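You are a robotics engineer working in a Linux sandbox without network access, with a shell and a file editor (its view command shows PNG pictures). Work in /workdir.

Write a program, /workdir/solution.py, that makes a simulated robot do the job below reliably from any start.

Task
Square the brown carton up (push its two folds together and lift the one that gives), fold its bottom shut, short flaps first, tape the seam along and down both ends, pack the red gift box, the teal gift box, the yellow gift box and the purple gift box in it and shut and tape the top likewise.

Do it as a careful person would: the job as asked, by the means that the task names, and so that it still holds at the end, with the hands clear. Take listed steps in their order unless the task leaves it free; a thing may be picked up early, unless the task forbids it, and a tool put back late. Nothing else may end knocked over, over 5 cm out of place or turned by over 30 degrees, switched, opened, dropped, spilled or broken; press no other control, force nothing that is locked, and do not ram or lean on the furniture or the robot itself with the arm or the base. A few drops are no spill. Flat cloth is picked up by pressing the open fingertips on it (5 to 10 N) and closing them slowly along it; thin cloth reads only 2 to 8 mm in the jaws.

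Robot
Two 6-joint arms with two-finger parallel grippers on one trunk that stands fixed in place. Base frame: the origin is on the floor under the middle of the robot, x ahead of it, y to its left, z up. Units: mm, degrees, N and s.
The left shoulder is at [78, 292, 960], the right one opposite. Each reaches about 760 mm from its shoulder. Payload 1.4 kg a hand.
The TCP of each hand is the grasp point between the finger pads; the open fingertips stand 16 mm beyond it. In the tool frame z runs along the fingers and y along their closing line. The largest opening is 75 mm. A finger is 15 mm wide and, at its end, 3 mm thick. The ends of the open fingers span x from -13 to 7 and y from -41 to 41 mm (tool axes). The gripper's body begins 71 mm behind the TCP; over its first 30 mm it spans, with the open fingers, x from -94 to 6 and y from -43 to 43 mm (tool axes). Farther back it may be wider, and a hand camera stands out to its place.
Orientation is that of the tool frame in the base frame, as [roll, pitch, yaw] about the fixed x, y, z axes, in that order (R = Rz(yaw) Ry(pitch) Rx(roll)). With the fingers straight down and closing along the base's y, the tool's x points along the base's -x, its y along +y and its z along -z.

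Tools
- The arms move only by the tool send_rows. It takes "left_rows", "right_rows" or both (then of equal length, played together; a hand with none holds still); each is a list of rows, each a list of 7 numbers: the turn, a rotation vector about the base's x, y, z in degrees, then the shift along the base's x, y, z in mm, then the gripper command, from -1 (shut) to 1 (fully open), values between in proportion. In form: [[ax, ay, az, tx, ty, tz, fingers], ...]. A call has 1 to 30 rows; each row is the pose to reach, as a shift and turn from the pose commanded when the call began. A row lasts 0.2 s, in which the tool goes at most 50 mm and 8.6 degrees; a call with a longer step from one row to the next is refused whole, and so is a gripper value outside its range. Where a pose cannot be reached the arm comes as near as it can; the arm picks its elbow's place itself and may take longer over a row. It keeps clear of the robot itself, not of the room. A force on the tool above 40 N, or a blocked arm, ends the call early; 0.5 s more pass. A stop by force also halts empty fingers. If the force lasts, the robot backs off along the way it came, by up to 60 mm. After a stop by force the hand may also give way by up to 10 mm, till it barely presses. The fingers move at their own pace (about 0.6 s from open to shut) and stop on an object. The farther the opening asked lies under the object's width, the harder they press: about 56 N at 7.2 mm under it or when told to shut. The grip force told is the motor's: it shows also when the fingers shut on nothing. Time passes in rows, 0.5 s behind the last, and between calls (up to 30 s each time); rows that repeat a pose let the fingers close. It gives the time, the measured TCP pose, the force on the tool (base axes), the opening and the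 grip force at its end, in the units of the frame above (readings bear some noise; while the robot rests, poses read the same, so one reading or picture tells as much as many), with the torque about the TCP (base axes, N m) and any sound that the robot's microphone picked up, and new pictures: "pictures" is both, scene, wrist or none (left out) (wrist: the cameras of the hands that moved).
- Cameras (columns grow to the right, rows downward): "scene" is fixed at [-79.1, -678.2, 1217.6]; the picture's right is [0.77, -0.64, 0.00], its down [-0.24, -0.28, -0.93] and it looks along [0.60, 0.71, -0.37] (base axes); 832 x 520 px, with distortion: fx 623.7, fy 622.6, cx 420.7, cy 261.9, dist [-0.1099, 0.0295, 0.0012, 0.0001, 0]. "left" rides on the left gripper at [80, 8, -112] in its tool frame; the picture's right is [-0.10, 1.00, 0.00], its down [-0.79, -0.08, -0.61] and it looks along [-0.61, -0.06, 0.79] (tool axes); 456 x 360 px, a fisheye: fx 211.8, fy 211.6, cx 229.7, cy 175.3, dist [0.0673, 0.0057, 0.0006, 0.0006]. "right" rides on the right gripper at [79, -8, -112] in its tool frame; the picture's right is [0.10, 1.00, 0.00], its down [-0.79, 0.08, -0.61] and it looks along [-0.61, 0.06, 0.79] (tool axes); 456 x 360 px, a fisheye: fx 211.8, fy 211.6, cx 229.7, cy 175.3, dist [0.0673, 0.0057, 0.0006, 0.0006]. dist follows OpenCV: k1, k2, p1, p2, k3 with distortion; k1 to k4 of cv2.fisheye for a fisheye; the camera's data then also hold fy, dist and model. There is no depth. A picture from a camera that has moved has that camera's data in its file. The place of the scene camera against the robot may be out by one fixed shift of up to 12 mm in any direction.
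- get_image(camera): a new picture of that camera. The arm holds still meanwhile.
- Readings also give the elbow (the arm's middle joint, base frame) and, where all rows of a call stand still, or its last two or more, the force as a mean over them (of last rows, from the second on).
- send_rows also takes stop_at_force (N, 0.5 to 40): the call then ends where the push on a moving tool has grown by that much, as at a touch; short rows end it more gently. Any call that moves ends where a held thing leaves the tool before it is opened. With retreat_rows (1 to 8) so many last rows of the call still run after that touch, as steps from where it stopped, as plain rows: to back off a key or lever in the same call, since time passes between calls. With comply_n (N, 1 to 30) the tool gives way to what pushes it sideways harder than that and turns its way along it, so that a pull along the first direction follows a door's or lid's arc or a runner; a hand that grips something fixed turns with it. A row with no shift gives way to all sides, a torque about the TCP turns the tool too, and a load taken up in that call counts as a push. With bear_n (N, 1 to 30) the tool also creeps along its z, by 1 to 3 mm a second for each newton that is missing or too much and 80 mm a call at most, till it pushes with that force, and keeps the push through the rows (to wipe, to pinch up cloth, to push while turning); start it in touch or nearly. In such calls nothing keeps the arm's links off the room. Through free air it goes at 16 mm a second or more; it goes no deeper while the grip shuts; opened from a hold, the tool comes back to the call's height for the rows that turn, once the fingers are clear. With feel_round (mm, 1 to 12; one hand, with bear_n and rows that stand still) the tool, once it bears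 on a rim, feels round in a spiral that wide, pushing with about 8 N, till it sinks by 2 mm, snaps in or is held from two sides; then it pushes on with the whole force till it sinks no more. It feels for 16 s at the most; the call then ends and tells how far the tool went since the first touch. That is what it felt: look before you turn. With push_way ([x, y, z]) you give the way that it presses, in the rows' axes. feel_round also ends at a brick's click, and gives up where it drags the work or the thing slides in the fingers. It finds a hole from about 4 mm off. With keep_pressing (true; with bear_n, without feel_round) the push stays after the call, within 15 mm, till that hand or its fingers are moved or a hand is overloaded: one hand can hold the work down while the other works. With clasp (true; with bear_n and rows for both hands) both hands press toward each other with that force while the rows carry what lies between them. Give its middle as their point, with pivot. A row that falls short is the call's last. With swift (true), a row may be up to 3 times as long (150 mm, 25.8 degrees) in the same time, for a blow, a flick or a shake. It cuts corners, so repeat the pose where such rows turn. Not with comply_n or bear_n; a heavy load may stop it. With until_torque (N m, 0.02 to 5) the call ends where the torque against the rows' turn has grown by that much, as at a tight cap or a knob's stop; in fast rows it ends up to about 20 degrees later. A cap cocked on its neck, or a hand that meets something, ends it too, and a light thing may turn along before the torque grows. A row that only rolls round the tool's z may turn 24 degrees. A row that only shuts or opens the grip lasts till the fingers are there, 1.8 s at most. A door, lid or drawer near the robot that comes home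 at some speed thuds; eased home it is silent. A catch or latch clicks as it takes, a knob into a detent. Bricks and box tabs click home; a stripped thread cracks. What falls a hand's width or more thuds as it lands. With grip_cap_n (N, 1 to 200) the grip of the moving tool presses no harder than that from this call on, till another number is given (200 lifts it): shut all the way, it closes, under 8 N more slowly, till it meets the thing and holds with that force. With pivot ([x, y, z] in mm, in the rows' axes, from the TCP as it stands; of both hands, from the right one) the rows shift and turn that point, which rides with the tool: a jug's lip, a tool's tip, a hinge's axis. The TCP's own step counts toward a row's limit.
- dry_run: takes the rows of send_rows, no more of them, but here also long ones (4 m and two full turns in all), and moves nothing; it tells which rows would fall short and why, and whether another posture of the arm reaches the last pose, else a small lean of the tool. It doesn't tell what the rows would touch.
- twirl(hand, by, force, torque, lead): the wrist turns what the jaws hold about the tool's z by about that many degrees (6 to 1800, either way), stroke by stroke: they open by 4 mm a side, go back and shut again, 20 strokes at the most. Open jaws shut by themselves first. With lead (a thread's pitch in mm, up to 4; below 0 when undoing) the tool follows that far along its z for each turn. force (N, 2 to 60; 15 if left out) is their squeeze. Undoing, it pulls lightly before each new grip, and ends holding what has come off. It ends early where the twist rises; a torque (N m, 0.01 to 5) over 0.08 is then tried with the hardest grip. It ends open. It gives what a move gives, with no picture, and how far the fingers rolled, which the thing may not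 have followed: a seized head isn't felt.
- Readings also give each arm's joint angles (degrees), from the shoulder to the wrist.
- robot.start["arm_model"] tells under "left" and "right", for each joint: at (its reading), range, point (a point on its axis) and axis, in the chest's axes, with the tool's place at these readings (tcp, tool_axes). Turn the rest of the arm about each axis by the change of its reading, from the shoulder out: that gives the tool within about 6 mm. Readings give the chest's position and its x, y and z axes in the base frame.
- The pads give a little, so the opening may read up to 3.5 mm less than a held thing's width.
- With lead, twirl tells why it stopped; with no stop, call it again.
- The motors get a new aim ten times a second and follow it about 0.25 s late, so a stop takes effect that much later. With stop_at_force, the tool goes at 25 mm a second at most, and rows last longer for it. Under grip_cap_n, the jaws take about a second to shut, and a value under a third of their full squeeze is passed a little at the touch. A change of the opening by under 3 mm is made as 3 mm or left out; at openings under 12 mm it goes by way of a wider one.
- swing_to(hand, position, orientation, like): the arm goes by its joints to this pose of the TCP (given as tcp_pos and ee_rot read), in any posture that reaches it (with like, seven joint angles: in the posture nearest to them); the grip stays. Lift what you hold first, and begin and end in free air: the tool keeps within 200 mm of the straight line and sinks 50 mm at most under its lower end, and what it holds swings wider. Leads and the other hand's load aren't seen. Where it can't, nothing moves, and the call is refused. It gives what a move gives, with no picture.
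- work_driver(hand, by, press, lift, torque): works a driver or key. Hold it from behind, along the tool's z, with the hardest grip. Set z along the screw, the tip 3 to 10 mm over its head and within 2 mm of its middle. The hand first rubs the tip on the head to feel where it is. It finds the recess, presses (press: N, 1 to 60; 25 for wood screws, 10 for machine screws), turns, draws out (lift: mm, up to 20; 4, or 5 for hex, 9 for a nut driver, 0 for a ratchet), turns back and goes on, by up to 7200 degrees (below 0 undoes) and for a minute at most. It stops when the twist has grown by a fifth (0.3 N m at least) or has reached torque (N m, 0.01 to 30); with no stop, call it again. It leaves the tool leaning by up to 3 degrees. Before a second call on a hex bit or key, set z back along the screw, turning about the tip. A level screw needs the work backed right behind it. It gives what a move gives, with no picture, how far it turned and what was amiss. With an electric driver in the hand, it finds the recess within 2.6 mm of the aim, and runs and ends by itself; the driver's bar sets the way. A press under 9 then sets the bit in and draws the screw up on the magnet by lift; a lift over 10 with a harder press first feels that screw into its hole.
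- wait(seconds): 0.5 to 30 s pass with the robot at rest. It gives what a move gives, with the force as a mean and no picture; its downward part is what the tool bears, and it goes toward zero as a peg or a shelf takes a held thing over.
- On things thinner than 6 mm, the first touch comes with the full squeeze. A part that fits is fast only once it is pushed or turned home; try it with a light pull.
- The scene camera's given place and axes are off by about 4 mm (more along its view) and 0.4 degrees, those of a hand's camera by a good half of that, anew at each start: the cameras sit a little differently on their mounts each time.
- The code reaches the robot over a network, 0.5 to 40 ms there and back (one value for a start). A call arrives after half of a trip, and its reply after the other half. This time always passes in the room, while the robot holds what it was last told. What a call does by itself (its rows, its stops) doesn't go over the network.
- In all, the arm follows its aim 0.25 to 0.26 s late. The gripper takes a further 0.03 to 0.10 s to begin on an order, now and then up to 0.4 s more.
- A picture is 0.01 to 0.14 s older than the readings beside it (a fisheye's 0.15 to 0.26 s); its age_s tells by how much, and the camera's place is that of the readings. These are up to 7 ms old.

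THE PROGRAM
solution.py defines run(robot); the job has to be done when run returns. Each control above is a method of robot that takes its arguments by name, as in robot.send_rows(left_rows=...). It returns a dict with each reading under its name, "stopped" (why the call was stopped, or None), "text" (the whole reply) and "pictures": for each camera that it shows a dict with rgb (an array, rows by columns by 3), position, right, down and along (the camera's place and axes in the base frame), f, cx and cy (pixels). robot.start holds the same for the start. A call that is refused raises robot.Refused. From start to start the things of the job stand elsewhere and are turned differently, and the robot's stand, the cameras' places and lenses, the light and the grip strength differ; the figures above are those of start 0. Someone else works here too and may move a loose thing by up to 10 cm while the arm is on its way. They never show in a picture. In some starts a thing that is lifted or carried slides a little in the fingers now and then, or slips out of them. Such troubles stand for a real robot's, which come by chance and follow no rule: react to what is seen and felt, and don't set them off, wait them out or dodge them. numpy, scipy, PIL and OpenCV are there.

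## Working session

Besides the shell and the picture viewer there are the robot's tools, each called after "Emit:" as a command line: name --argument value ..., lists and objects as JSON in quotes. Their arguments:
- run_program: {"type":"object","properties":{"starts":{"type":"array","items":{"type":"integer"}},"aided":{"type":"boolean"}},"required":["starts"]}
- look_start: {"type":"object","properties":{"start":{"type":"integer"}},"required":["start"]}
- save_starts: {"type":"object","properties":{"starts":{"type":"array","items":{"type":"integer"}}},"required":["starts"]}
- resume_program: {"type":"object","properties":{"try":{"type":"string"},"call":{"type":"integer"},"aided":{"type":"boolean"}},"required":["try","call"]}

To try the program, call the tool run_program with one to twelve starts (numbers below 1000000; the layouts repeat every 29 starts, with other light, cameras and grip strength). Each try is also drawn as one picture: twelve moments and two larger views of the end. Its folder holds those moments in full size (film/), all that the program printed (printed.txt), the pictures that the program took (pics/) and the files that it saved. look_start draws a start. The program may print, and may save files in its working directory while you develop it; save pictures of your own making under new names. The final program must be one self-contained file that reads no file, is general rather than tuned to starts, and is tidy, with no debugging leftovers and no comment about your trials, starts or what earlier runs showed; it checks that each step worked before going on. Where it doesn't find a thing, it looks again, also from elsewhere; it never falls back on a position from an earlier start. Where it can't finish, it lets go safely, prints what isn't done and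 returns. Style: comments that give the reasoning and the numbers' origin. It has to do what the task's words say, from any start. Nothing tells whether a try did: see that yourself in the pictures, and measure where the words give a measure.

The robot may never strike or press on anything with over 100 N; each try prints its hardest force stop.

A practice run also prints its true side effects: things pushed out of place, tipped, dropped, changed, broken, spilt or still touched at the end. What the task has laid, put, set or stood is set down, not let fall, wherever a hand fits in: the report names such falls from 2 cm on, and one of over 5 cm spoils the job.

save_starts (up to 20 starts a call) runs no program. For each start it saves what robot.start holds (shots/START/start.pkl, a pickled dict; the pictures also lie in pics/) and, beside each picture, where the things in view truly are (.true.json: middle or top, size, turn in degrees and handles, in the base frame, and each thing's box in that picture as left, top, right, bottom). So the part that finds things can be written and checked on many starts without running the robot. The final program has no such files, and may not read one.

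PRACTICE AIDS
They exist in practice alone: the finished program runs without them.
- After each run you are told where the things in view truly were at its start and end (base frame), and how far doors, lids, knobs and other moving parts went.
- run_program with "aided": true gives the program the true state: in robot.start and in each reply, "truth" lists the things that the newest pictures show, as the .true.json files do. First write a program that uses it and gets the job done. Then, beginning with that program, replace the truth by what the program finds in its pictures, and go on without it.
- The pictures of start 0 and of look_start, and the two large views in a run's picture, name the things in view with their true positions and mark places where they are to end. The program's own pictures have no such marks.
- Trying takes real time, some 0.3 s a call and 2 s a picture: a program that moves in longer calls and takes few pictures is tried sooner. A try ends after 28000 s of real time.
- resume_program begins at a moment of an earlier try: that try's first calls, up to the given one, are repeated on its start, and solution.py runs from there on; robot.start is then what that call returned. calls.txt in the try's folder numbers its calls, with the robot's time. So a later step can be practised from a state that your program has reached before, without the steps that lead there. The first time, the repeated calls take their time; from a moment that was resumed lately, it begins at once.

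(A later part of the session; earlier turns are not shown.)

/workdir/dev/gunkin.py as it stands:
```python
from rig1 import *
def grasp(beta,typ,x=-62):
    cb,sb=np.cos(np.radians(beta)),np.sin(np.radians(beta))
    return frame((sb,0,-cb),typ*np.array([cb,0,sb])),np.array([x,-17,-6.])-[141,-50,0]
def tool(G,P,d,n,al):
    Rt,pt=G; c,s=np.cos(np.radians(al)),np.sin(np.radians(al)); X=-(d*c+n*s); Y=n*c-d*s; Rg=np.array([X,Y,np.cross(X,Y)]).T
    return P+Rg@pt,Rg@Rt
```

```bash
cd /workdir; cat dev/job.py
```

```text
from rig1 import *
def box_pose(g):
    "centre and axes (U, V bottom->top, W front->back) from the truth"
    T={n[13:]:np.array(t.get('centre',t.get('top'))) for n,t in g.T.items() if n.startswith('brown carton')}
    P={n[13:]:np.array(t['pivot']) for n,t in g.T.items() if n.startswith('brown carton') and 'pivot' in t}
    C=(T['left wall']+T['right wall'])/2; U=unit(T['right wall']-T['left wall']); W=T['back wall']-T['']; W=unit(W-U*(W@U))
    return C,np.array([U,np.cross(W,U),W]).T
def roll(g,C,U,a,b,dest,O,N=3,off=(-33,-25),tm=50,looks=(15,30,45,60,75,90)):
    "a: half height now, b: half height after; tips the top away from the robot. off: clasp point ahead of / above the centre"
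    F=np.cross(Z,U); T=lambda t:ex(-U*t); Rb=np.array([U,F,Z]).T; e0=np.r_[C[:2],740]+F*b; e1=np.r_[dest,740]-F*a
    axle=lambda t:e0+(e1-e0)*np.clip((t-10)/55,0,1)+T(t)@(F*(off[0]-b)+Z*(off[1]+a))
    R={}
    for h,s in SIDE.items():
        path=[(axle(t)+s*U*115,T(t*tm/90)) for t in (0,30,60,90)]+[(axle(90)+s*U*140,T(tm)),(axle(0)+s*U*135,T(0))]
        wall=[Box(axle(45),Rb,(227,400,400))]
        R[h],*e=choose(h,path,lambda G:(ang(G[:,:,2],-s*U)-42)**2/100,O+wall,want=8); say(tm,h,(Rb.T@R[h]).T[[0,2]].round(2).tolist(),np.round(e))
    half=116; at=lambda t,out,dz=0,f=None:{h:tip(axle(t)+s*U*(half+out)+Z*dz,T(t*tm/90)@R[h],-1,*([] if f is None else [-s*U*N+f])) for h,s in SIDE.items()}
    seq=lambda L:{h:[w[h] for w in L] for h in SIDE}
    g.joint(**at(0,25,80)); g.go(**at(0,18),step=15); g.settle(1,**at(0,18)); g.go(**at(0,-3),step=4,hold=2); half=(g.at('right')-g.at('left'))@U/2; say('half',half); g.go(**at(0,0,0,0*Z),step=5,hold=2); g.look('scene'); t0=0
    for t1 in looks:
        g.go(**seq([at(t,0,0,.3*Z) for t in np.linspace(t0,t1,2+(t1-t0)//10)[1:]]),step=8,turn=4); g.look('scene'); t0=t1
    g.go(**at(90,0,-3),step=3); g.go(**at(90,25),step=8); g.look('scene')
    return at
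def carton_boxes(C,B,short=(0,0),long=(0,0),far=0):
    "B: length, towards the open end, across. Flap angles at the open end (- side, + side); far: angle of those at the other end"
    U,A,N=B.T; out={}
    for name,n,t,off,wide,hi,angles in (('short',U,N,111.75,150,46.7,short),('long',N,U,76.75,220,50.7,long)):
        for s,a in zip((-1,1),angles):
            out['wall',name,s]=Box(C+s*off*n,np.array([t,A,n]).T,(wide+7,2*hi,3.5))
            for e,b in ((1,a),(-1,far)):
                d=e*A*cosd(b)-s*n*sind(b); out[e,name,s]=Box(C+s*off*n+e*A*hi+d*38.2,np.array([t,d,np.cross(t,d)]).T,(wide-6,76.4,3.5))
    return out
def stand(g,C,U,b,dest,O,h='right',H0=15,H1=72):
    "lying box -> standing, by its upper long flap. b: centre to far end"
    F=np.cross(Z,U); T=lambda t:ex(-U*t); Rb=np.array([U,F,Z]).T; e0=np.r_[C[:2],740]+F*b; e1=np.r_[dest,740]-F*78.5; tm=H1-10
    def way(t,u0,R0,dz=0):
        f=min(t/tm,1); H=T(H0+(H1-H0)*f); lift=10*np.sin(np.pi*f)**.5 if 0<f<1 else 0
        return e0+(e1-e0)*f*f*(3-2*f)+Z*(lift+dz)+T(t)@Rb@[u0,-50.7-b,155.25]+H@F*-58,H@R0
    def score(u0,R0):
        W=[way(t,u0,R0) for t in (0,20,40,tm,75,90)]; W+=[(W[0][0]-T(H0)@F*40-12*Z,W[0][1]),(W[-1][0]-W[-1][1][:,2]*35,W[-1][1])]
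        P,r,q,m=body(h,np.array([w[0] for w in W]),np.array([w[1] for w in W]),10); K=carton_boxes(C,np.array([U,-F,Z]).T); Pb,rb,_,_=body(h,np.array([W[0][0]-12*Z,W[-2][0]]),np.array([W[0][1]]*2),38)
        return min(m.min(),clearance(P,r,O).min(),15,clearance(Pb,rb,[K[k] for k in K if k!=(1,'long',1)]).min(),clearance(Pb,rb,[K[1,'long',1]],len(rb)-28).min())
    sc,u0,psi,fl=max((score(u0,Rb@frame((sind(psi),cosd(psi),0),(fl,0,0)))-abs(psi)/20-abs(u0)/20,u0,psi,fl) for u0 in (-30,0,30) for psi in range(-50,51,10) for fl in (1,-1)); say(sc,u0,psi,fl)
    R0=Rb@frame((sind(psi),cosd(psi),0),(fl,0,0)); p,R=way(0,u0,R0); g.point=dict(g.point,**{h:np.zeros(3)}); g.easy=False
    p=p-Z*12; pre=(p-T(H0)@F*40,R,0)
    g.joint(**{h:(pre[0]+Z*60-F*10,R,0)}); g.go(**{h:[(pre[0]-F*10,R,0),pre]}); g.settle(1,**{h:pre}); g.go(**{h:(p,R,0)},step=10); g.go(**{h:(*way(0,u0,R0),-1)},hold=6,grip_cap_n=20); g.look('scene'); t0=0
    for t1 in (30,tm,76,90):
        g.go(**{h:[way(t,u0,R0,-3*(t>tm)) for t in np.linspace(t0,t1,5)[1:]]},step=12,turn=4); g.look('scene'); t0=t1
    p,R=way(90,u0,R0); g.go(**{h:(p+F*10,R,0)},hold=4); g.go(**{h:(p+F*10-R[:,2]*35,R,0)},step=10); g.look('scene'); g.easy=True; g.point=dict(g.point,**{h:TIP})
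def iron(d,pitch=46): return frame(d*cosd(pitch)-Z*sind(pitch),Z)
def standing(g):
    t=g.T['brown carton inside']; return np.array([*t['top'][:2],t['top'][2]-45]),Rz(t['yaw'])[:,0]
def shut(g,C,U,O):
    N=np.cross(Z,U); B=np.array([U,Z,N]).T; K=carton_boxes(C,B); P=lambda u,n,z:C+U*u+N*n+Z*(46.7+z); g.loc=lambda p:np.array([U,N,Z])@(p-P(0,0,0))
    show=lambda R,e:say((np.array([U,N,Z])@R).T[[0,2]].round(2).tolist(),np.round(e))
    arc=lambda s,t,out=4,r=54,n=5:P(s*(111.75-r*sind(t)+out*cosd(t)),n,r*cosd(t)+out*sind(t))
    push=lambda s,t:-(s*U*cosd(t)+Z*sind(t))*4.2*min(t/52,1)
    Rl,*e=choose('left',[arc(-1,t) for t in (0,60,100)]+[arc(-1,0,25)],lambda G:(ang(G[:,:,2],-Z+U*.9))**2/100,O+[Box(C+U*130+Z*200,B,(300,800,600)),K[1,'long',1],K[1,'long',-1],K['wall','short',-1]],want=12); show(Rl,e)
    at=lambda t,out=4,dz=0:dict(right=tip(arc(1,t,out)+Z*dz,iron(Rz(-24+t/8)@-U,56),-1,push(1,t)),left=tip(arc(-1,t,out)+Z*dz,Rl,-1,push(-1,t)))
    seq=lambda L:{h:[w[h] for w in L] for h in L[0]}
    g.joint(**at(0,30,70)); g.easy=False; g.track(**at(0,25),step=20)
    for a,b in ((0,45),(45,80),(80,100)): g.track(.4,**seq([at(t) for t in np.linspace(a,b,4)]),step=10)
    g.look('scene')
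    g.go(right=[tip(arc(1,70)+Z*5,iron(Rz(-15)@-U,54)),tip(P(45,15,68),iron(Rz(-15)@-U,50))],step=15); g.track(right=tip(P(-35,20,62),iron(Rz(-5)@-U,50)),step=20); g.look('scene')
    down=lambda t:tip(P(111.75-76.4*sind(t)-90,20,76.4*cosd(t)-3),iron(-U,50),-1,-Z*(4+3*(t>85)))
    g.track(.5,right=[down(t) for t in (50,60,70,80)],step=10); g.track(.5,right=down(93),step=10); g.look('scene')
    g.corr['left']=np.zeros(6); g.easy=True; g.go(left=tip(arc(-1,90)+Z*110-U*40,Rl),step=20); g.easy=False; g.track(.5,right=down(93)); g.look('scene')
    larc=lambda s,t,u,out=4,r=62:P(u,s*(76.75-r*sind(t)+out*cosd(t)),4+r*cosd(t)+out*sind(t)); lpush=lambda s,t:-(s*N*cosd(t)+Z*sind(t))*5*min(t/52,1)
    Rb,*e=choose('left',[larc(-1,t,-30,o) for t,o in ((0,20),(0,3),(50,3),(92,3))],lambda G:(ang(G[:,:,2],-Z+U*.6+N*.6))**2/100,O+[K[1,'long',-1]],want=6,skip=4); show(Rb,e)
    front=lambda t:tip(larc(-1,t,-30),Rb,-1,lpush(-1,t))
    g.easy=True; g.joint(left=tip(larc(-1,0,-30,22)+Z*55,Rb)); g.track(left=tip(larc(-1,0,-30,18),Rb),step=15); g.easy=False
    for t in (15,30,45): g.track(.4,left=front(t),right=down(93),step=8); g.look('scene')
    g.track(.4,right=tip(P(-10,30,100),iron(Rz(-15)@-U,48)),left=front(58),step=15); g.look('scene')
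    for t in (78,92): g.track(.4,left=front(t),step=8)
    g.look('scene')

seq=lambda L:{h:[w[h] for w in L] for h in L[0]}
class Top:
    def __init__(s,g,C,U):
        s.C,s.U,s.N=C,U,np.cross(Z,U); s.B=np.array([U,Z,s.N]).T; s.K=carton_boxes(C,s.B); s.M=np.array([U,s.N,Z]); g.loc=lambda p:s.M@(p-s.P(0,0,0))
    def P(s,u,n,z): return s.C+s.U*u+s.N*n+Z*(46.7+z)
    def show(s,R,e): say((s.M@R).T[[0,2]].round(2).tolist(),np.round(e))
def fold_short(g,C,U,O,turn=.2):
    b=Top(g,C,U); N=b.N; K=b.K; R={}
    arc=lambda s,t,out=4,r=54:b.P(s*(111.75-r*sind(t)+out*cosd(t)),0,r*cosd(t)+out*sind(t)); push=lambda s,t:-(s*U*cosd(t)+Z*sind(t))*4.5*min(t/15,1)
    for h,s in SIDE.items():
        path=[(arc(s,t,o),ex(N*s*-t*turn)) for t,o in ((0,25),(0,4),(60,4),(100,4),(140,4))]
        R[h],*e=choose(h,path,lambda G:(ang(G[:,:,2],-Z-s*U*.9))**2/100+ang(G[:,:,0],s*U-Z*.9)**2/1000,O+[Box(C-s*U*150+Z*200,b.B,(300,800,600)),K[1,'long',1],K[1,'long',-1],K['wall','short',s]],want=12); b.show(R[h],e)
    at=lambda t,out=4,dz=0,f=1:{h:tip(arc(s,t,out)+Z*dz,ex(-N*s*t*turn)@R[h],-1,push(s,t)*f) for h,s in SIDE.items()}
    g.easy=True; g.joint(**at(0,30,70)); g.easy=False; g.track(**at(0,25),step=20)
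    for a,c in ((0,45),(45,90),(90,125),(125,140),(140,145)): g.track(.5,**seq([at(t) for t in np.linspace(a,c,4)]),step=10); g.look('scene')
    g.robot.wait(seconds=10); g.n0+=1; g.look('scene'); g.corr={h:np.zeros(6) for h in SIDE}
    g.go(**seq([at(t,f=0) for t in (120,90,70)]),step=12); g.easy=True; g.go(**at(60,4,75,0)); g.look('scene')
def fold_one(g,b,h,u,O,hold,stops=(20,45,70,92),r=58,mid=None):
    s=SIDE[h]; N,U=b.N,b.U; o=[k for k in SIDE if k!=h][0]
    arc=lambda t,out=4:b.P(u,s*(76.75-r*sind(t)+out*cosd(t)),4+r*cosd(t)+out*sind(t)); push=lambda t:-(s*N*cosd(t)+Z*sind(t))*5.5*min(t/15,1)
    R,*e=choose(h,[arc(t,d) for t,d in ((0,25),(0,4),(45,4),(90,4))],lambda G:(ang(G[:,:,2],-Z-s*U*.6-s*N*.4))**2/100+ang(G[:,:,0],(-1,0,-.5))**2/1000,O+[Box(b.C,b.B,(227,101,157))],want=15,other=other_body(g,o),keep=3000); b.show(R,e)
    at=lambda t,out=4,dz=0,f=1,F=0*Z:tip(arc(t,out)+Z*dz,R,-1,push(t)*f+F)
    g.easy=True; g.joint(**{h:at(0,40,60)}); g.track(**{h:at(0,36)},step=20); g.easy=False; a=0
    for c in stops: g.track(.4,**{h:[at(t) for t in np.linspace(a,c,3)]},step=10); g.look('scene'); a=c
    return at
def fold_long(g,C,U,O):
    b=Top(g,C,U); R=iron(Rz(-12)@-U,52); g.easy=False; g.point={h:TIP for h in SIDE}
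    g.easy=True; g.joint(right=tip(b.P(55,10,100),R,-1)); g.easy=False; g.track(right=tip(b.P(50,28,20),R),step=15); g.go(right=tip(b.P(50,28,6),R,-1,-14*Z),step=6); g.look('scene')
    L=fold_one(g,b,'left',-10,O,None); g.go(left=L(90,F=-8*Z),step=8)
    g.corr['right']=np.zeros(6); g.easy=True; g.go(right=[tip(b.P(50,28,20),R),tip(b.P(60,10,110),R)],step=15)
    Rr=fold_one(g,b,'right',45,O,None)
    g.go(right=Rr(92),hold=25); g.look('scene'); g.corr={h:np.zeros(6) for h in SIDE}
    g.go(left=[L(t,f=0) for t in (90,70,45)],right=[Rr(t,f=0) for t in (90,70,45)],step=12); g.easy=True; g.go(left=L(35,15,60,0),right=Rr(35,15,60,0)); g.look('scene')
from gunkin import grasp,tool
GA=grasp(0,-1,-85); GB=grasp(12,1,-47)
def lying(gun,G,turn):
    c=np.array([*gun[:2],777.])+Rz(gun[2])@[36.5,7.5,0]; Rg=Rz(gun[2]+turn); return c+Rg@(G[1]+[104.5,-57.5,0]),Rg@G[0]
def take_gun(g,gun,turn=40):
    g.point=dict(g.point,right=np.zeros(3)); g.easy=False; g.gun=True; g.loc=lambda p:p
    p,R=lying(gun,GA,0); g.joint(right=(p+120*Z,R,.3)); g.track(right=(p+50*Z,R)); g.track(right=(p+4*Z,R),step=12)
    g.go(right=(p+2*Z,R,-1),hold=5,grip_cap_n=200); g.go(right=(p+2*Z,R,-1,2.5*Z),step=8)
    g.go(right=[(lying(gun,GA,a)[0]+2*Z,lying(gun,GA,a)[1],-1,2.5*Z) for a in np.linspace(0,turn,5)],turn=4); p,R=lying(gun,GA,turn)
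    g.go(right=(p,R,-1),step=5); g.go(right=(p,R,.3),hold=3); g.go(right=(p+80*Z,R,.3)); g.look('right')
    t=g.T.get('red tape gun',{'centre':gun,'yaw':gun[2]+turn}); p,R=lying((*t['centre'][:2],t['yaw']),GB,0)
    g.joint(right=(p+70*Z,R,.3)); g.track(right=(p+45*Z,R,.3)); g.track(right=(p,R,.3),step=12); g.track(right=(p,R,.3))
    g.go(right=(p,R,-1),hold=5); g.go(right=(p+40*Z,R,-1,4.5*Z),step=8); g.go(right=(p+200*Z,R,-1,4.5*Z),step=20); g.look('right')
```

```bash
cd /workdir; cat dev/plan.py dev/rig0.py dev/base.py dev/kin.py dev/gunkin.py dev/gs.py dev/fake.py; cat solution.py
```

```text
from kin import *
def unit(v): v=np.array(v,float); return v/np.linalg.norm(v,axis=-1,keepdims=True)
def ikv(h,p,R):
    "vectorised ik: joints, margin (deg), and the elbow / J4 / J5 places"
    s=SIDE[h]; base=np.array([60,-300*s,960.]); c=p-R@TCP-base
    a=np.arctan2(c[...,1],c[...,0]); ca,sa=np.cos(a),np.sin(a)
    M0=ca[...,None]*R[...,0,:]+sa[...,None]*R[...,1,:]; M1=ca[...,None]*R[...,1,:]-sa[...,None]*R[...,0,:]
    b=-np.arcsin(np.clip(M1[...,2],-1,1)); t=(np.arctan2(M0[...,2],R[...,2,2])+1.2)%(2*np.pi)-1.2; g=np.arctan2(M1[...,0],M1[...,1])
    wx=np.hypot(c[...,0],c[...,1])-74.26*np.sin(t)-.25*np.cos(t)-20.26; wz=c[...,2]-74.26*np.cos(t)+.25*np.sin(t)
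    d=np.hypot(wx,wz); l1,l2=264,np.hypot(60,245); e=np.arccos(np.clip((d*d-l1*l1-l2*l2)/(2*l1*l2),-1,1))
    q2=np.arctan2(wx,wz)-np.arctan2(l2*np.sin(e),l1+l2*np.cos(e)); q3=e+np.arctan2(60,245)
    q=np.degrees(np.stack([s*a,q2,q3,t-q2-q3,np.pi/2+s*b,s*g],-1))
    m=np.minimum(np.minimum(q-QLO,QHI-q).min(-1),(l1+l2-d)/2)
    at=lambda r,z:base+np.stack([ca*r,sa*r,z],-1)
    return q,m,(at(20.26+l1*np.sin(q2),l1*np.cos(q2)),at(20.26+wx,wz),base+c,np.stack([ca*np.cos(t),sa*np.cos(t),-np.sin(t)],-1))
def hand_balls(h,opening):
    B=[]
    for z,x0,t in ((13,-6,3),(4,-18,4),(-6,-31,7),(-16,-42,10),(-29,-56,16),(-42,-70,22),(-57,-83,25)):
        r=max(t/2,3); xs=np.linspace(x0,6-r,max(1,int((6-r-x0)/max(r*1.3,7))+1+(z<10)))
        B+=[(x,s*(opening/2+t/2),z,r) for x in xs for s in (-1,1)]
    B+=[(x,y,-78,11) for x in (-84,-64,-44,-24,-4) for y in (-34,0,34)]+[(-82,0,-96,14)]
    B+=[(-44,0,z,31) for z in (-108,-137,-166)]+[(5,0,-130,12),(30,0,-135,12),(55,0,-135,12),(86,-8*SIDE[h],-120,20)]
    return np.array(B,float)
def body(h,p,R,opening,held=None):
    "balls (centres, radii) of hand and forearm for one or many poses; also joints and margin"
    q,m,(el,j4,j5,ax)=ikv(h,p,R); B=hand_balls(h,opening)
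    if held is not None: B=np.vstack([B,held])
    C=p[...,None,:]+np.einsum('...ij,kj->...ki',R,B[:,:3])
    arm=np.stack([j5-ax*72,j5-ax*40,(j5+j4)/2,j4]+[j4+(el-j4)*f for f in (.2,.4,.6,.8,1)],-2)
    return np.concatenate([C,arm],-2),np.r_[B[:,3],35,33,33,36,[34]*4,42],q,m
class Box:
    def __init__(s,c,R,size,name=''): s.c=np.array(c,float); s.R=R; s.h=np.array(size,float)/2; s.name=name
    def dist(s,P):
        d=np.abs((P-s.c)@s.R)-s.h; return np.linalg.norm(np.maximum(d,0),axis=-1)+np.minimum(d.max(-1),0)
def clearance(C,r,obst,skip=0):
    out=np.full(C.shape[:-2],1e3)
    for o in obst: out=np.minimum(out,(o.dist(C[...,skip:,:])-r[skip:]).min(-1))
    return out
def _grid():
    k=np.arange(900)+.5; z=-1+k/900*1.25; a=k*2.39996; Z=np.c_[np.sqrt(1-z*z)*np.cos(a),np.sqrt(1-z*z)*np.sin(a),z]
    return np.array([frame(v,(-1,0,-1.01))@Rz(g) for v in Z for g in range(0,360,12)])
GRID=_grid()
TIP=np.array([0,0,16.])
def choose(h,path,prefer,obst=(),opening=0,point=TIP,skip=12,want=12,other=None,keep=1500,verbose=None):
    """path: points, or (point, turn) pairs. prefer(R)->cost. returns best orientation, cost, clearance, margin"""
    path=[w if isinstance(w,tuple) else (w,np.eye(3)) for w in path]; G=GRID
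    for rnd in range(2):
        cost=prefer(G); marg=np.full(len(G),99.)
        for p,T in path: R=T@G; marg=np.minimum(marg,ikv(h,p-R@point,R)[1])
        cost=cost+np.maximum(0,14-marg)**2/20+1e3*(marg<5); i=np.argsort(cost)[:keep]; G,cost,marg=G[i],cost[i],marg[i]; cl=np.full(len(G),99.)
        for p,T in path:
            R=T@G; C,r,_,_=body(h,p-R@point,R,opening); cl=np.minimum(cl,clearance(C,r,obst,skip))
            if other is not None: cl=np.minimum(cl,(np.linalg.norm(C[:,::2,None]-other[0][::2],axis=-1)-r[::2,None]-other[1][::2]).min((1,2))-10)
        cost=cost+np.maximum(0,want-cl)**2/10; k=cost.argmin(); best=(G[k],cost[k],cl[k],marg[k])
        G=Rot.from_rotvec(np.random.default_rng(0).normal(0,4,(300,3))*(np.arange(300)>0)[:,None],degrees=True).as_matrix()@G[k]
    return best
def ang(a,b): return np.degrees(np.arccos(np.clip((a*unit(b)).sum(-1),-1,1)))
def candidates(h,path,prefer,obst,opening=0,point=TIP,skip=12,want=12,keep=3000,top=250):
    path=[w if isinstance(w,tuple) else (w,np.eye(3)) for w in path]; G=GRID; cost=prefer(G); marg=np.full(len(G),99.)
    for p,T,*_ in path: R=T@G; marg=np.minimum(marg,ikv(h,p-R@point,R)[1])
    cost=cost+np.maximum(0,14-marg)**2/20+1e3*(marg<5); i=np.argsort(cost)[:keep]; G,cost,marg=G[i],cost[i],marg[i]; cl=np.full(len(G),99.)
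    for p,T,*near in path:
        R=T@G; C,r,_,_=body(h,p-R@point,R,opening); cl=np.minimum(cl,clearance(C,r,obst,skip))
        if near: cl=np.minimum(cl,want+2*clearance(C,r,near))
    cost=cost+np.maximum(0,want-cl)**2/10; i=np.argsort(cost)[:top]
    return G[i],cost[i],C[i],r
def pair(A,B,want=22):
    "candidates of two hands -> the best two that keep apart at the last point of their paths"
    ia,ib=[np.flatnonzero(X[3]>=8)[::1] for X in (A,B)]; a=A[2][:,ia].astype('f4'); b=B[2][:,ib].astype('f4'); m=a.mean((0,1)); a=a-m; b=(b-m).reshape(-1,3); rr=A[3][ia][:,None,None]+B[3][ib]; best=(1e9,)
    for i in range(len(a)):
        if A[1][i]+B[1][0]>best[0]: break
        d=np.sqrt(np.maximum((a[i]**2).sum(1)[:,None]+(b**2).sum(1)-2*a[i]@b.T,0)).reshape(len(ia),-1,len(ib))-rr; d=d.min((0,2))
        c=A[1][i]+B[1]+np.maximum(0,want-d)**2/10; j=c.argmin()
        if c[j]<best[0]: best=(c[j],A[0][i],B[0][j],d[j])
    return best
from kin import *
import time
np.set_printoptions(precision=1,suppress=True,linewidth=200)
class Rig:
    def __init__(s,robot):
        s.robot=robot; s.r=robot.start; s.log=[robot.start]; s.T={}; s.note(robot.start)
        s.cmd={h:s.read(h) for h in SIDE}; s.g={h:(-1 if s.r[h+'_grip_force']>10 else min(1,max(-1,s.r[h+'_opening']/37.5-1))) for h in SIDE}
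    def note(s,r):
        for t in r.get('truth',[]): s.T[t['name']]=t
    def read(s,h): return np.array(s.r[h+'_tcp_pos']),rpy(s.r[h+'_ee_rot'])
    def move(s,step=30,turn=7,hold=1,pictures='none',**kw):
        paths={h:kw.pop(h) for h in SIDE if h in kw}
        paths={h:(v if isinstance(v,list) else [v]) for h,v in paths.items()}
        N=max(len(v) for v in paths.values()); seq={h:[] for h in paths}; cur={h:(*s.cmd[h],s.g[h]) for h in paths}
        for k in range(N):
            nx={}
            for h,v in paths.items():
                w=v[min(k,len(v)-1)]; nx[h]=(np.array(w[0],float),w[1],w[2] if len(w)>2 else cur[h][2])
            n=max(1,*[int(np.ceil(max(np.linalg.norm(nx[h][0]-cur[h][0])/step,np.linalg.norm(rv(nx[h][1]@cur[h][1].T))/turn))) for h in paths])
            for h in paths:
                a,b=cur[h],nx[h]; w=rv(b[1]@a[1].T)
                seq[h]+=[(a[0]+(b[0]-a[0])*f,ex(w*f)@a[1],b[2]) for f in np.arange(1,n+1)/n]
            cur=nx
        for h in seq: seq[h]+=[seq[h][-1]]*hold
        n=len(seq[h])
        for i in range(0,n,30):
            args={h+'_rows':[[*rv(R@s.cmd[h][1].T).tolist(),*(p-s.cmd[h][0]).tolist(),float(g)] for p,R,g in seq[h][i:i+30]] for h in seq}
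            r=s.robot.send_rows(**args,pictures=pictures if i+30>=n else 'none',**kw); s.r=r; s.note(r); s.log.append(r)
            for h in seq:
                e=seq[h][min(i+30,n)-1]; s.cmd[h]=e[:2]; s.g[h]=e[2]
            for k in r:
                if 'out of reach' in k: s.dump(); raise Exception(k+r[k])
            if r['stopped']:
                print('STOPPED',r['stopped'])
                for h in seq: s.cmd[h]=s.read(h)
                break
        s.keep()
        return r
    def key(s): return '/workdir/dev/states/'+'_'.join(map(str,[s.r['clock'],*s.r['right_tcp_pos'],*s.r['left_tcp_pos']]))
    def keep(s): pickle.dump((s.cmd,s.g,getattr(s,'corr',None)),open(s.key(),'wb'))
    def dump(s): pickle.dump(s.log,open('log.pkl','wb'))
import numpy as np, cv2, json, pickle
from scipy.spatial.transform import Rotation as Rot
def Rx(a): a=np.radians(a); c,s=np.cos(a),np.sin(a); return np.array([[1,0,0],[0,c,-s],[0,s,c]])
def Ry(a): a=np.radians(a); c,s=np.cos(a),np.sin(a); return np.array([[c,0,s],[0,1,0],[-s,0,c]])
def Rz(a): a=np.radians(a); c,s=np.cos(a),np.sin(a); return np.array([[c,-s,0],[s,c,0],[0,0,1]])
def rpy(e): return Rz(e[2])@Ry(e[1])@Rx(e[0])
def camR(c):
    R=np.array([c['right'],c['down'],c['along']],float).T
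    u,_,v=np.linalg.svd(R); return u@v
def project(c,P,R=None,p=None):
    R=camR(c) if R is None else R; p=np.array(c['position']) if p is None else p
    X=(np.asarray(P,float)-p)@R; d=c['dist']
    if c['model']=='fisheye':
        r=np.hypot(X[...,0],X[...,1])+1e-9; t=np.arctan2(r,X[...,2]); t2=t*t
        s=t*(1+t2*(d[0]+t2*(d[1]+t2*(d[2]+t2*d[3]))))/r
        x,y=X[...,0]*s,X[...,1]*s
    else:
        a,b=X[...,0]/X[...,2],X[...,1]/X[...,2]; r2=a*a+b*b; k=1+r2*(d[0]+r2*(d[1]+r2*d[4]))
        x=a*k+2*d[2]*a*b+d[3]*(r2+2*a*a); y=b*k+d[2]*(r2+2*b*b)+2*d[3]*a*b
    return np.stack([c['f']*x+c['cx'],c['fy']*y+c['cy']],-1)
def rays(c,uv,R=None):
    R=camR(c) if R is None else R
    uv=np.asarray(uv,float); x=(uv[...,0]-c['cx'])/c['f']; y=(uv[...,1]-c['cy'])/c['fy']; d=c['dist']
    if c['model']=='fisheye':
        td=np.hypot(x,y)+1e-9; t=td.copy()
        for _ in range(12):
            t2=t*t; t=td/(1+t2*(d[0]+t2*(d[1]+t2*(d[2]+t2*d[3]))))
        v=np.stack([x/td*np.sin(t),y/td*np.sin(t),np.cos(t)],-1)
    else:
        a,b=x.copy(),y.copy()
        for _ in range(10):
            r2=a*a+b*b; k=1+r2*(d[0]+r2*(d[1]+r2*d[4]))
            a,b=(x-2*d[2]*a*b-d[3]*(r2+2*a*a))/k,(y-d[2]*(r2+2*b*b)-2*d[3]*a*b)/k
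        v=np.stack([a,b,np.ones_like(a)],-1); v/=np.linalg.norm(v,axis=-1,keepdims=True)
    return v@R.T
def on_plane(c,uv,z,R=None,p=None):
    p=np.array(c['position']) if p is None else p
    v=rays(c,uv,R); return p+v*((z-p[2])/v[...,2])[...,None]
def ortho(c,z,x0,x1,y0,y1,s=1.0,img=None):
    "top view: image up = +x, left = +y"
    xs=np.arange(x1,x0,-1/s); ys=np.arange(y1,y0,-1/s)
    P=np.stack(np.broadcast_arrays(xs[:,None],ys[None,:],z),-1)
    uv=project(c,P).astype(np.float32)
    return cv2.remap(c['rgb'] if img is None else img,uv[...,0],uv[...,1],cv2.INTER_CUBIC)
def load_start(i):
    d=pickle.load(open(f'/workdir/shots/{i}/start.pkl','rb')); T={}
    for c in ['scene','left','right']:
        for t in json.load(open(f'/workdir/shots/{i}/pics/000_{c}.true.json'))['things']: T[t['name']]=t
    return d,T
def load_pic(path):
    c=json.load(open(path[:-4]+'.json')); c['rgb']=cv2.imread(path)[...,::-1].copy(); return c
def save(name,rgb): cv2.imwrite('/workdir/dev/'+name,np.ascontiguousarray(rgb[...,::-1]))
from base import *
SIDE={'left':-1,'right':1}
QLO=np.array([-148,-88,2,-88,2,-118.]); QHI=np.array([173,118,175,88,178,118.])
TCP=np.array([44.,0,166.])
def chain(h,q):
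    s=SIDE[h]; R=Rz(s*q[0]); p=np.array([60,-300*s,960.]); P=[p]; A=[s*R[:,2]]
    p=p+R@[20.26,0,0]; P.append(p); A.append(R[:,1])
    R=R@Ry(q[1]); p=p+R@[0,0,264]; P.append(p); A.append(R[:,1])
    R=R@Ry(q[2]); p=p+R@[-60,0,245]; P.append(p); A.append(R[:,1])
    R=R@Ry(q[3]); p=p+R@[.25,0,74.26]; P.append(p); A.append(s*R[:,0])
    R=R@Rx(s*(q[4]-90))@Rz(s*q[5]); P.append(p); A.append(s*R[:,2])
    return np.array(P),np.array(A),p+R@TCP,R
def fk(h,q): return chain(h,q)[2:]
def ik(h,p,R):
    s=SIDE[h]; c=np.asarray(p)-R@TCP-[60,-300*s,960.]
    a=np.degrees(np.arctan2(c[1],c[0])); M=Rz(-a)@R
    b=-np.degrees(np.arcsin(np.clip(M[1,2],-1,1))); t=np.degrees(np.arctan2(M[0,2],M[2,2])); g=np.degrees(np.arctan2(M[1,0],M[1,1]))
    t=(t+70)%360-70
    w=Rz(-a)@c-Ry(t)@[.25,0,74.26]-[20.26,0,0]; d=np.hypot(w[0],w[2]); l1,l2=264,np.hypot(60,245)
    ce=(d*d-l1*l1-l2*l2)/(2*l1*l2)
    e=np.arccos(np.clip(ce,-1,1)); q2=np.degrees(np.arctan2(w[0],w[2])-np.arctan2(l2*np.sin(e),l1+l2*np.cos(e)))
    q3=np.degrees(e+np.arctan2(60,245))
    q=np.array([s*a,q2,q3,t-q2-q3,90+s*b,s*g])
    return q,min((q-QLO).min(),(QHI-q).min(),(l1+l2-d)/2)
def joints(r,h): return np.array(r[h+'_joint angles'])[[0,1,3,4,5,6]]
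DOWN=np.diag([-1.,1,-1])
def rv(R): return Rot.from_matrix(R).as_rotvec(degrees=True)
def ex(v): return Rot.from_rotvec(v,degrees=True).as_matrix()
def frame(z,x):
    z=np.array(z,float); z/=np.linalg.norm(z); x=np.array(x,float); x-=z*(x@z); x/=np.linalg.norm(x)
    return np.array([x,np.cross(z,x),z]).T
from rig1 import *
def grasp(beta,typ,x=-62):
    cb,sb=np.cos(np.radians(beta)),np.sin(np.radians(beta))
    return frame((sb,0,-cb),typ*np.array([cb,0,sb])),np.array([x,-17,-6.])-[141,-50,0]
def tool(G,P,d,n,al):
    Rt,pt=G; c,s=np.cos(np.radians(al)),np.sin(np.radians(al)); X=-(d*c+n*s); Y=n*c-d*s; Rg=np.array([X,Y,np.cross(X,Y)]).T
    return P+Rg@pt,Rg@Rt
from gunkin import *
O=obstacles({})
K=[(-123,-55,-3),(-123,0,-3),(-110,13,5),(0,13,30),(110,13,58),(123,0,58),(123,-55,60),(123,-55,25)]
def score(G,c,az,H,h='right'):
    d=Rz(az)[:,0]; W=[tool(G,np.array([*c,H+z])+d*t,d,Z,90-ph) for t,z,ph in K]
    C,r,q,m=body(h,np.array([w[0] for w in W]),np.array([w[1] for w in W]),20); return min(m.min(),clearance(C,r,O).min())
for typ,betas in ((-1,(0,20,35,50)),(1,(-20,0,20))):
  for beta in betas:
    G=grasp(beta,typ); print('type',typ,'beta',beta)
    for cy in (-100,-200):
      row=[]
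      for cx in (400,450,500,550,600):
        s=[(min(score(G,(cx,cy),az,921),score(G,(cx,cy),az,845)),az) for az in range(0,360,10)]; ok=[a for m,a in s if m>4]
        row.append(f'{cx}:{max(s)[0]:.0f}@{max(s)[1]}'+(f'[{ok[0]}-{ok[-1]}]' if ok else ''))
      print('  ',cy,*row)
"kinematic stand-in for the robot: checks reach of an experiment script without the simulator"
import sys,importlib.util,os; sys.path.insert(0,'/workdir/dev')
from rig1 import *
import rig0,rig1
rig0.Rig.keep=lambda s:None; rig0.Rig.dump=lambda s:None; rig1._out=sys.stdout
class F:
    def __init__(s):
        s.start=dict(load_start(20)[0]); s.p={h:(np.array(s.start[h+'_tcp_pos']),rpy(s.start[h+'_ee_rot'])) for h in SIDE}; s.r=dict(s.start)
    def send_rows(s,left_rows=None,right_rows=None,**k):
        r=dict(s.r); r['stopped']=None; r['text']=''
        for h,rows in (('left',left_rows),('right',right_rows)):
            if rows:
                for w in rows:
                    p,R=s.p[h][0]+w[3:6],ex(w[:3])@s.p[h][1]; q,m=ik(h,p,R)
                    if m<0: print('ROW OUT',h,p,q)
                s.p[h]=(p,R); r[h+'_tcp_pos']=list(p); r[h+'_ee_rot']=list(Rot.from_matrix(R).as_euler('xyz',degrees=True)); r[h+'_joint angles']=[q[0],q[1],0,*q[2:]]; r[h+'_opening']=(w[6]+1)*37.5
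        s.r=r; return r
    def wait(s,seconds): return s.r
    def get_image(s,camera): return {'pictures':s.start['pictures'],'truth':[]}
sp=importlib.util.spec_from_file_location('sol','/workdir/solution.py'); m=importlib.util.module_from_spec(sp); sp.loader.exec_module(m); os.chdir('/tmp'); m.run(F())
import sys; sys.path.insert(0,'/workdir/dev')
from job import *
o=np.array([402.43,-151.05,0]); Rc=Rz(-83.6); W=lambda u,v,z:o+Rc@[u,v,z]; U=Rc[:,0]; V=Rc[:,1]
def run(robot):
    g=Rig1(robot,20); g.loc=lambda p:Rc.T@(p-o); g.easy=False
    RL=frame((.3,-.4,-1),(-1,0,0))
    def slide(name,R,u,v,d,amp=55,F=8):
        g.joint(right=tip(W(u,v,810),R,-1)); g.track(right=tip(W(u,v,770),R),step=15); g.go(right=tip(W(u,v,753),R,-1,-F*Z),step=6)
        for a in (amp,-amp):
            g.go(right=tip(W(u,v,753)+d*a,R,-1,-F*Z),step=6,hold=0); say(name,a,Rc.T@g.force('right'))
        g.go(right=tip(W(u,v,753),R,-1,-F*Z),step=10); g.go(right=tip(W(u,v,810),R),step=15); g.look('scene')
    g.joint(left=tip(W(-20,0,800),RL,-1)); g.track(left=tip(W(-20,0,765),RL),step=15); g.go(left=tip(W(-20,0,748),RL,-1,-18*Z),step=8)
    slide('vertical',frame(-Z,-V),170,0,V,45)
    slide('yside',frame(-Z-U*.9,-V),150,0,V)
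    slide('xside',frame(-Z+V*.9,-V),170,0,U)
    slide('iron',iron(Rz(-12)@-U,51),110,0,V)
    g.go(left=tip(W(-20,0,820),RL),step=15)
    slide('table',frame(-Z,-V),75,0,V,45)
    g.dump()
```

View /workdir/start0/pics/000_scene.png

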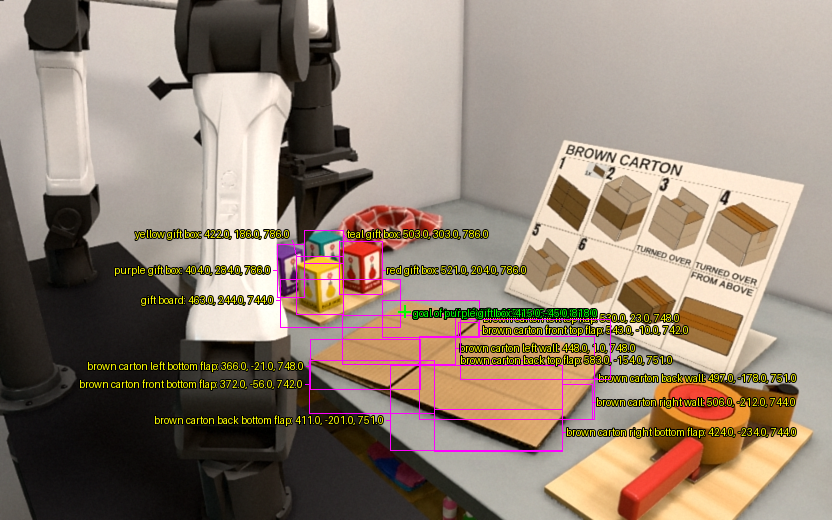

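```bash
cd /workdir
ls runs/038_start20 runs/038_start20/pics | head -60; cat runs/038_start20/say.txt | tail -40; cat dev/crop.py dev/overlay.py dev/mont.py
```

```text
runs/038_start20:
calls.txt
film
film.png
log.pkl
pics
printed.txt
say.txt
solution.py

runs/038_start20/pics:
111_scene.json
111_scene.png
115_scene.json
115_scene.png
117_scene.json
117_scene.png
119_scene.json
119_scene.png
121_scene.json
121_scene.png
123_scene.json
123_scene.png
125_scene.json
125_scene.png
128_scene.json
128_scene.png
132_scene.json
132_scene.png
134_scene.json
134_scene.png
136_scene.json
136_scene.png
138_scene.json
138_scene.png
85 212.5 l(-68,0,-32) F(0,2,-3) o0 r(63,-4,-29) F(0,-2,-3) o0  
      err l (0,3,-4) 1.0
      err r (-5,1,-1) 1.2
    BBF=1.3 BW=91.7 FBF=-0.0 FTF=0.5 LBF=131.0 LTF=0.0 LW=88.3 RBF=126.5 RTF=-0.0 RW=88.3 [ 429 -156  866]y-82.0t90
87 214.0 l(-77,0,-41) F(-1,2,-2) o0 r(74,-4,-40) F(2,-2,-2) o0  
      err l (-1,3,-3) 0.9
      err r (-4,0,-1) 1.1
    BBF=1.3 BW=91.7 FBF=-0.0 FTF=0.5 LBF=144.3 LTF=0.0 LW=88.3 RBF=141.8 RTF=-0.0 RW=88.3 [ 429 -156  866]y-82.0t90
89 215.5 l(-82,-2,-50) F(-2,4,-1) o0 r(80,-3,-46) F(6,-1,-1) o0  
      err l (-2,4,-8) 1.6
      err r (-3,-2,-4) 1.0
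    BBF=1.3 BW=91.7 FBF=-0.0 FTF=0.5 LBF=153.4 LTF=0.0 LW=88.3 RBF=149.8 RTF=-0.0 RW=88.3 [ 429 -156  866]y-82.0t90
    BBF=1.3 BW=91.7 FBF=-0.0 FTF=0.4 LBF=154.0 LTF=0.0 LW=88.3 RBF=149.9 RTF=-0.0 RW=88.3 [ 429 -156  866]y-82.0t90
93 228.8 l(-62,1,25) F(-2,2,0) o0 r(60,1,26) F(1,0,0) o0  
eased left 3.0
94 230.3 l(-66,1,107) F(4,-3,2) o0 r(65,-2,110) F(2,-1,1) o0  
    BBF=1.3 BW=91.7 FBF=-0.0 FTF=0.4 LBF=93.3 LTF=0.0 LW=88.3 RBF=90.8 RTF=-0.0 RW=88.3 [ 429 -156  866]y-82.0t90
[[0.36, -0.76, -0.54], [0.42, 0.65, -0.63]] [ 4.  1. 12.]
[[0.73, 0.53, -0.43], [-0.63, 0.28, -0.73]] [33. -4.  9.]
eased right 4.0
96 236.7 l(1,-96,127) F(-2,1,-1) o0 r(0,97,124) F(0,-1,2) o0  
97 238.3 l(2,-96,71) F(-1,2,-1) o0 r(-1,99,68) F(-8,-1,-2) o0  
      err l (1,-2,7) 0.4
      err r (2,1,4) 0.7
98 241.1 l(-3,-50,75) F(5,-2,-1) o0 r(-3,47,52) F(-6,-1,-3) o0  
      err l (15,5,12) 3.6
      err r (-18,1,-11) 4.2
    BBF=32.0 BTF=0.3 BW=91.9 FBF=24.2 FTF=0.6 LBF=93.3 LW=88.1 RBF=90.7 RTF=-0.0 RW=88.1 [ 422 -158  866]y-81.0t90
100 242.8 l(-3,-42,68) F(9,-4,-3) o0 r(1,44,52) F(-10,-1,-4) o0  
      err l (3,4,12) 1.8
      err r (-2,-1,-3) 1.4
    BBF=33.6 BTF=-0.1 BW=92.6 FBF=33.1 FTF=2.3 LBF=93.3 LW=87.4 RBF=90.7 RTF=-0.0 RW=87.4 [ 419 -158  866]y-81.0t90
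102 244.9 l(-8,-43,24) F(10,-4,-6) o0 r(13,32,30) F(-11,1,-5) o0  
      err l (-20,5,-9) 4.7
      err r (10,-12,-3) 3.5
    BBF=53.9 BTF=-1.5 BW=92.6 FBF=65.8 FTF=4.1 LBF=93.3 LW=87.4 RBF=90.7 RTF=-0.0 RW=87.4 [ 417 -159  866]y-81.0t90
104 246.7 l(-7,-44,6) F(8,-6,-9) o0 r(23,33,20) F(-10,2,-5) o0  
      err l (-28,3,-2) 5.7
      err r (19,-20,12) 6.6
    BBF=64.5 BTF=-2.7 BW=92.6 FBF=88.5 FTF=6.3 LBF=93.3 LTF=0.0 LW=87.4 RBF=90.7 RW=87.4 [ 414 -159  866]y-81.0t90
import sys,glob,cv2,numpy as np,os
# usage: crop.py RUN cam x0 x1 y0 y1 scale cols [from to]
run=sorted(glob.glob('/workdir/runs/*'))[-1] if sys.argv[1]=='L' else glob.glob(f'/workdir/runs/{int(sys.argv[1]):03d}_*')[0]
x0,x1,y0,y1=map(int,sys.argv[3:7]); k=float(sys.argv[7]); cols=int(sys.argv[8]); a,b=map(int,sys.argv[9:11]) if len(sys.argv)>9 else (1,9999); ims=[]
for f in sorted(glob.glob(f'{run}/pics/*_{sys.argv[2]}.png')):
    n=int(os.path.basename(f).split('_')[0])
    if a<=n<=b: im=cv2.resize(cv2.imread(f)[y0:y1,x0:x1],None,fx=k,fy=k,interpolation=cv2.INTER_CUBIC if k>1 else cv2.INTER_AREA); im=(255*(im/255.)**.85).astype(np.uint8); cv2.putText(im,str(n),(3,15),0,.5,(0,255,0),1); ims.append(im)
print(len(ims))
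while len(ims)%cols: ims.append(np.zeros_like(ims[0]))
cv2.imwrite('/workdir/dev/z.png',np.vstack([np.hstack(ims[k:k+cols]) for k in range(0,len(ims),cols)]))
"overlay.py RUN index [x0 x1 y0 y1 scale]: the ball model on the index-th scene picture of the log"
import sys,glob; from job import *
def one(run,k,x0=200,x1=700,y0=0,y1=420,sc=1.6,balls=True):
    L=pickle.load(open(glob.glob(f'/workdir/runs/{int(run):03d}_*')[0]+'/log.pkl','rb')); cal=pickle.load(open('/workdir/dev/cal_20.pkl','rb')); n=-1
    for r in L:
        if 'left_tcp_pos' in r: last=r
        if 'scene' in r.get('pictures',{}) and r is not L[0]:
            n+=1
            if n==k: break
    c=r['pictures']['scene']; im=cv2.resize(c['rgb'][y0:y1,x0:x1],None,fx=sc,fy=sc,interpolation=cv2.INTER_CUBIC); im=(255*(im/255.)**.6).astype(np.uint8)
    for h in SIDE if balls else ():
        p,R=fk(h,joints(last,h)+cal[h][:6]); p=p+cal[h][12:]; C,rad,_,_=body(h,p,R,last[h+'_opening']); uv=project(c,C); d=(C-c['position'])@c['along']
        for (u,v),a,z in zip(uv,rad,d): cv2.circle(im,(int((u-x0)*sc),int((v-y0)*sc)),int(a*c['f']/z*sc),(0,255,0) if h=='left' else (255,0,255),1)
    return im
if __name__=='__main__': save('z.png',np.hstack([one(*map(int,a.split(':')),250,650,0,330,2) for a in sys.argv[1:]]))
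import sys,glob,cv2,numpy as np,os
# usage: mont.py RUN cam(s)|film [from] [to] [cols] [width]
run=sorted(glob.glob('/workdir/runs/*'))[-1] if sys.argv[1]=='L' else glob.glob(f'/workdir/runs/{int(sys.argv[1]):03d}_*')[0]
cams=sys.argv[2].split(','); a=int(sys.argv[3]) if len(sys.argv)>3 else 0; b=int(sys.argv[4]) if len(sys.argv)>4 else 9999
cols=int(sys.argv[5]) if len(sys.argv)>5 else 4; W=int(sys.argv[6]) if len(sys.argv)>6 else 456
fs=sorted(glob.glob(run+'/film/*.png')) if cams==['film'] else [f for f in sorted(glob.glob(run+'/pics/*.png')) if os.path.basename(f)[:-4].split('_')[1] in cams]
fs=[f for f in fs if a<=int(os.path.basename(f).split('_')[0])<=b]
H=int(W*(.79 if 'scene' not in cams and cams!=['film'] else .66)); ims=[]
for f in fs:
    im=cv2.imread(f); k=min(W/im.shape[1],H/im.shape[0]); im=cv2.resize(im,None,fx=k,fy=k,interpolation=cv2.INTER_AREA if k<1 else cv2.INTER_CUBIC)[:H,:W]
    if os.environ.get('GAMMA'): im=(255*(im/255.)**float(os.environ['GAMMA'])).astype(np.uint8)
    o=np.zeros((H,W,3),np.uint8); o[:im.shape[0],:im.shape[1]]=im; cv2.putText(o,os.path.basename(f)[:-4],(3,15),0,.5,(0,255,0),1); ims.append(o)
while len(ims)%cols: ims.append(np.zeros_like(ims[0]))
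cv2.imwrite('/workdir/dev/z.png',np.vstack([np.hstack(ims[k:k+cols]) for k in range(0,len(ims),cols)])); print(run,len(fs))
```

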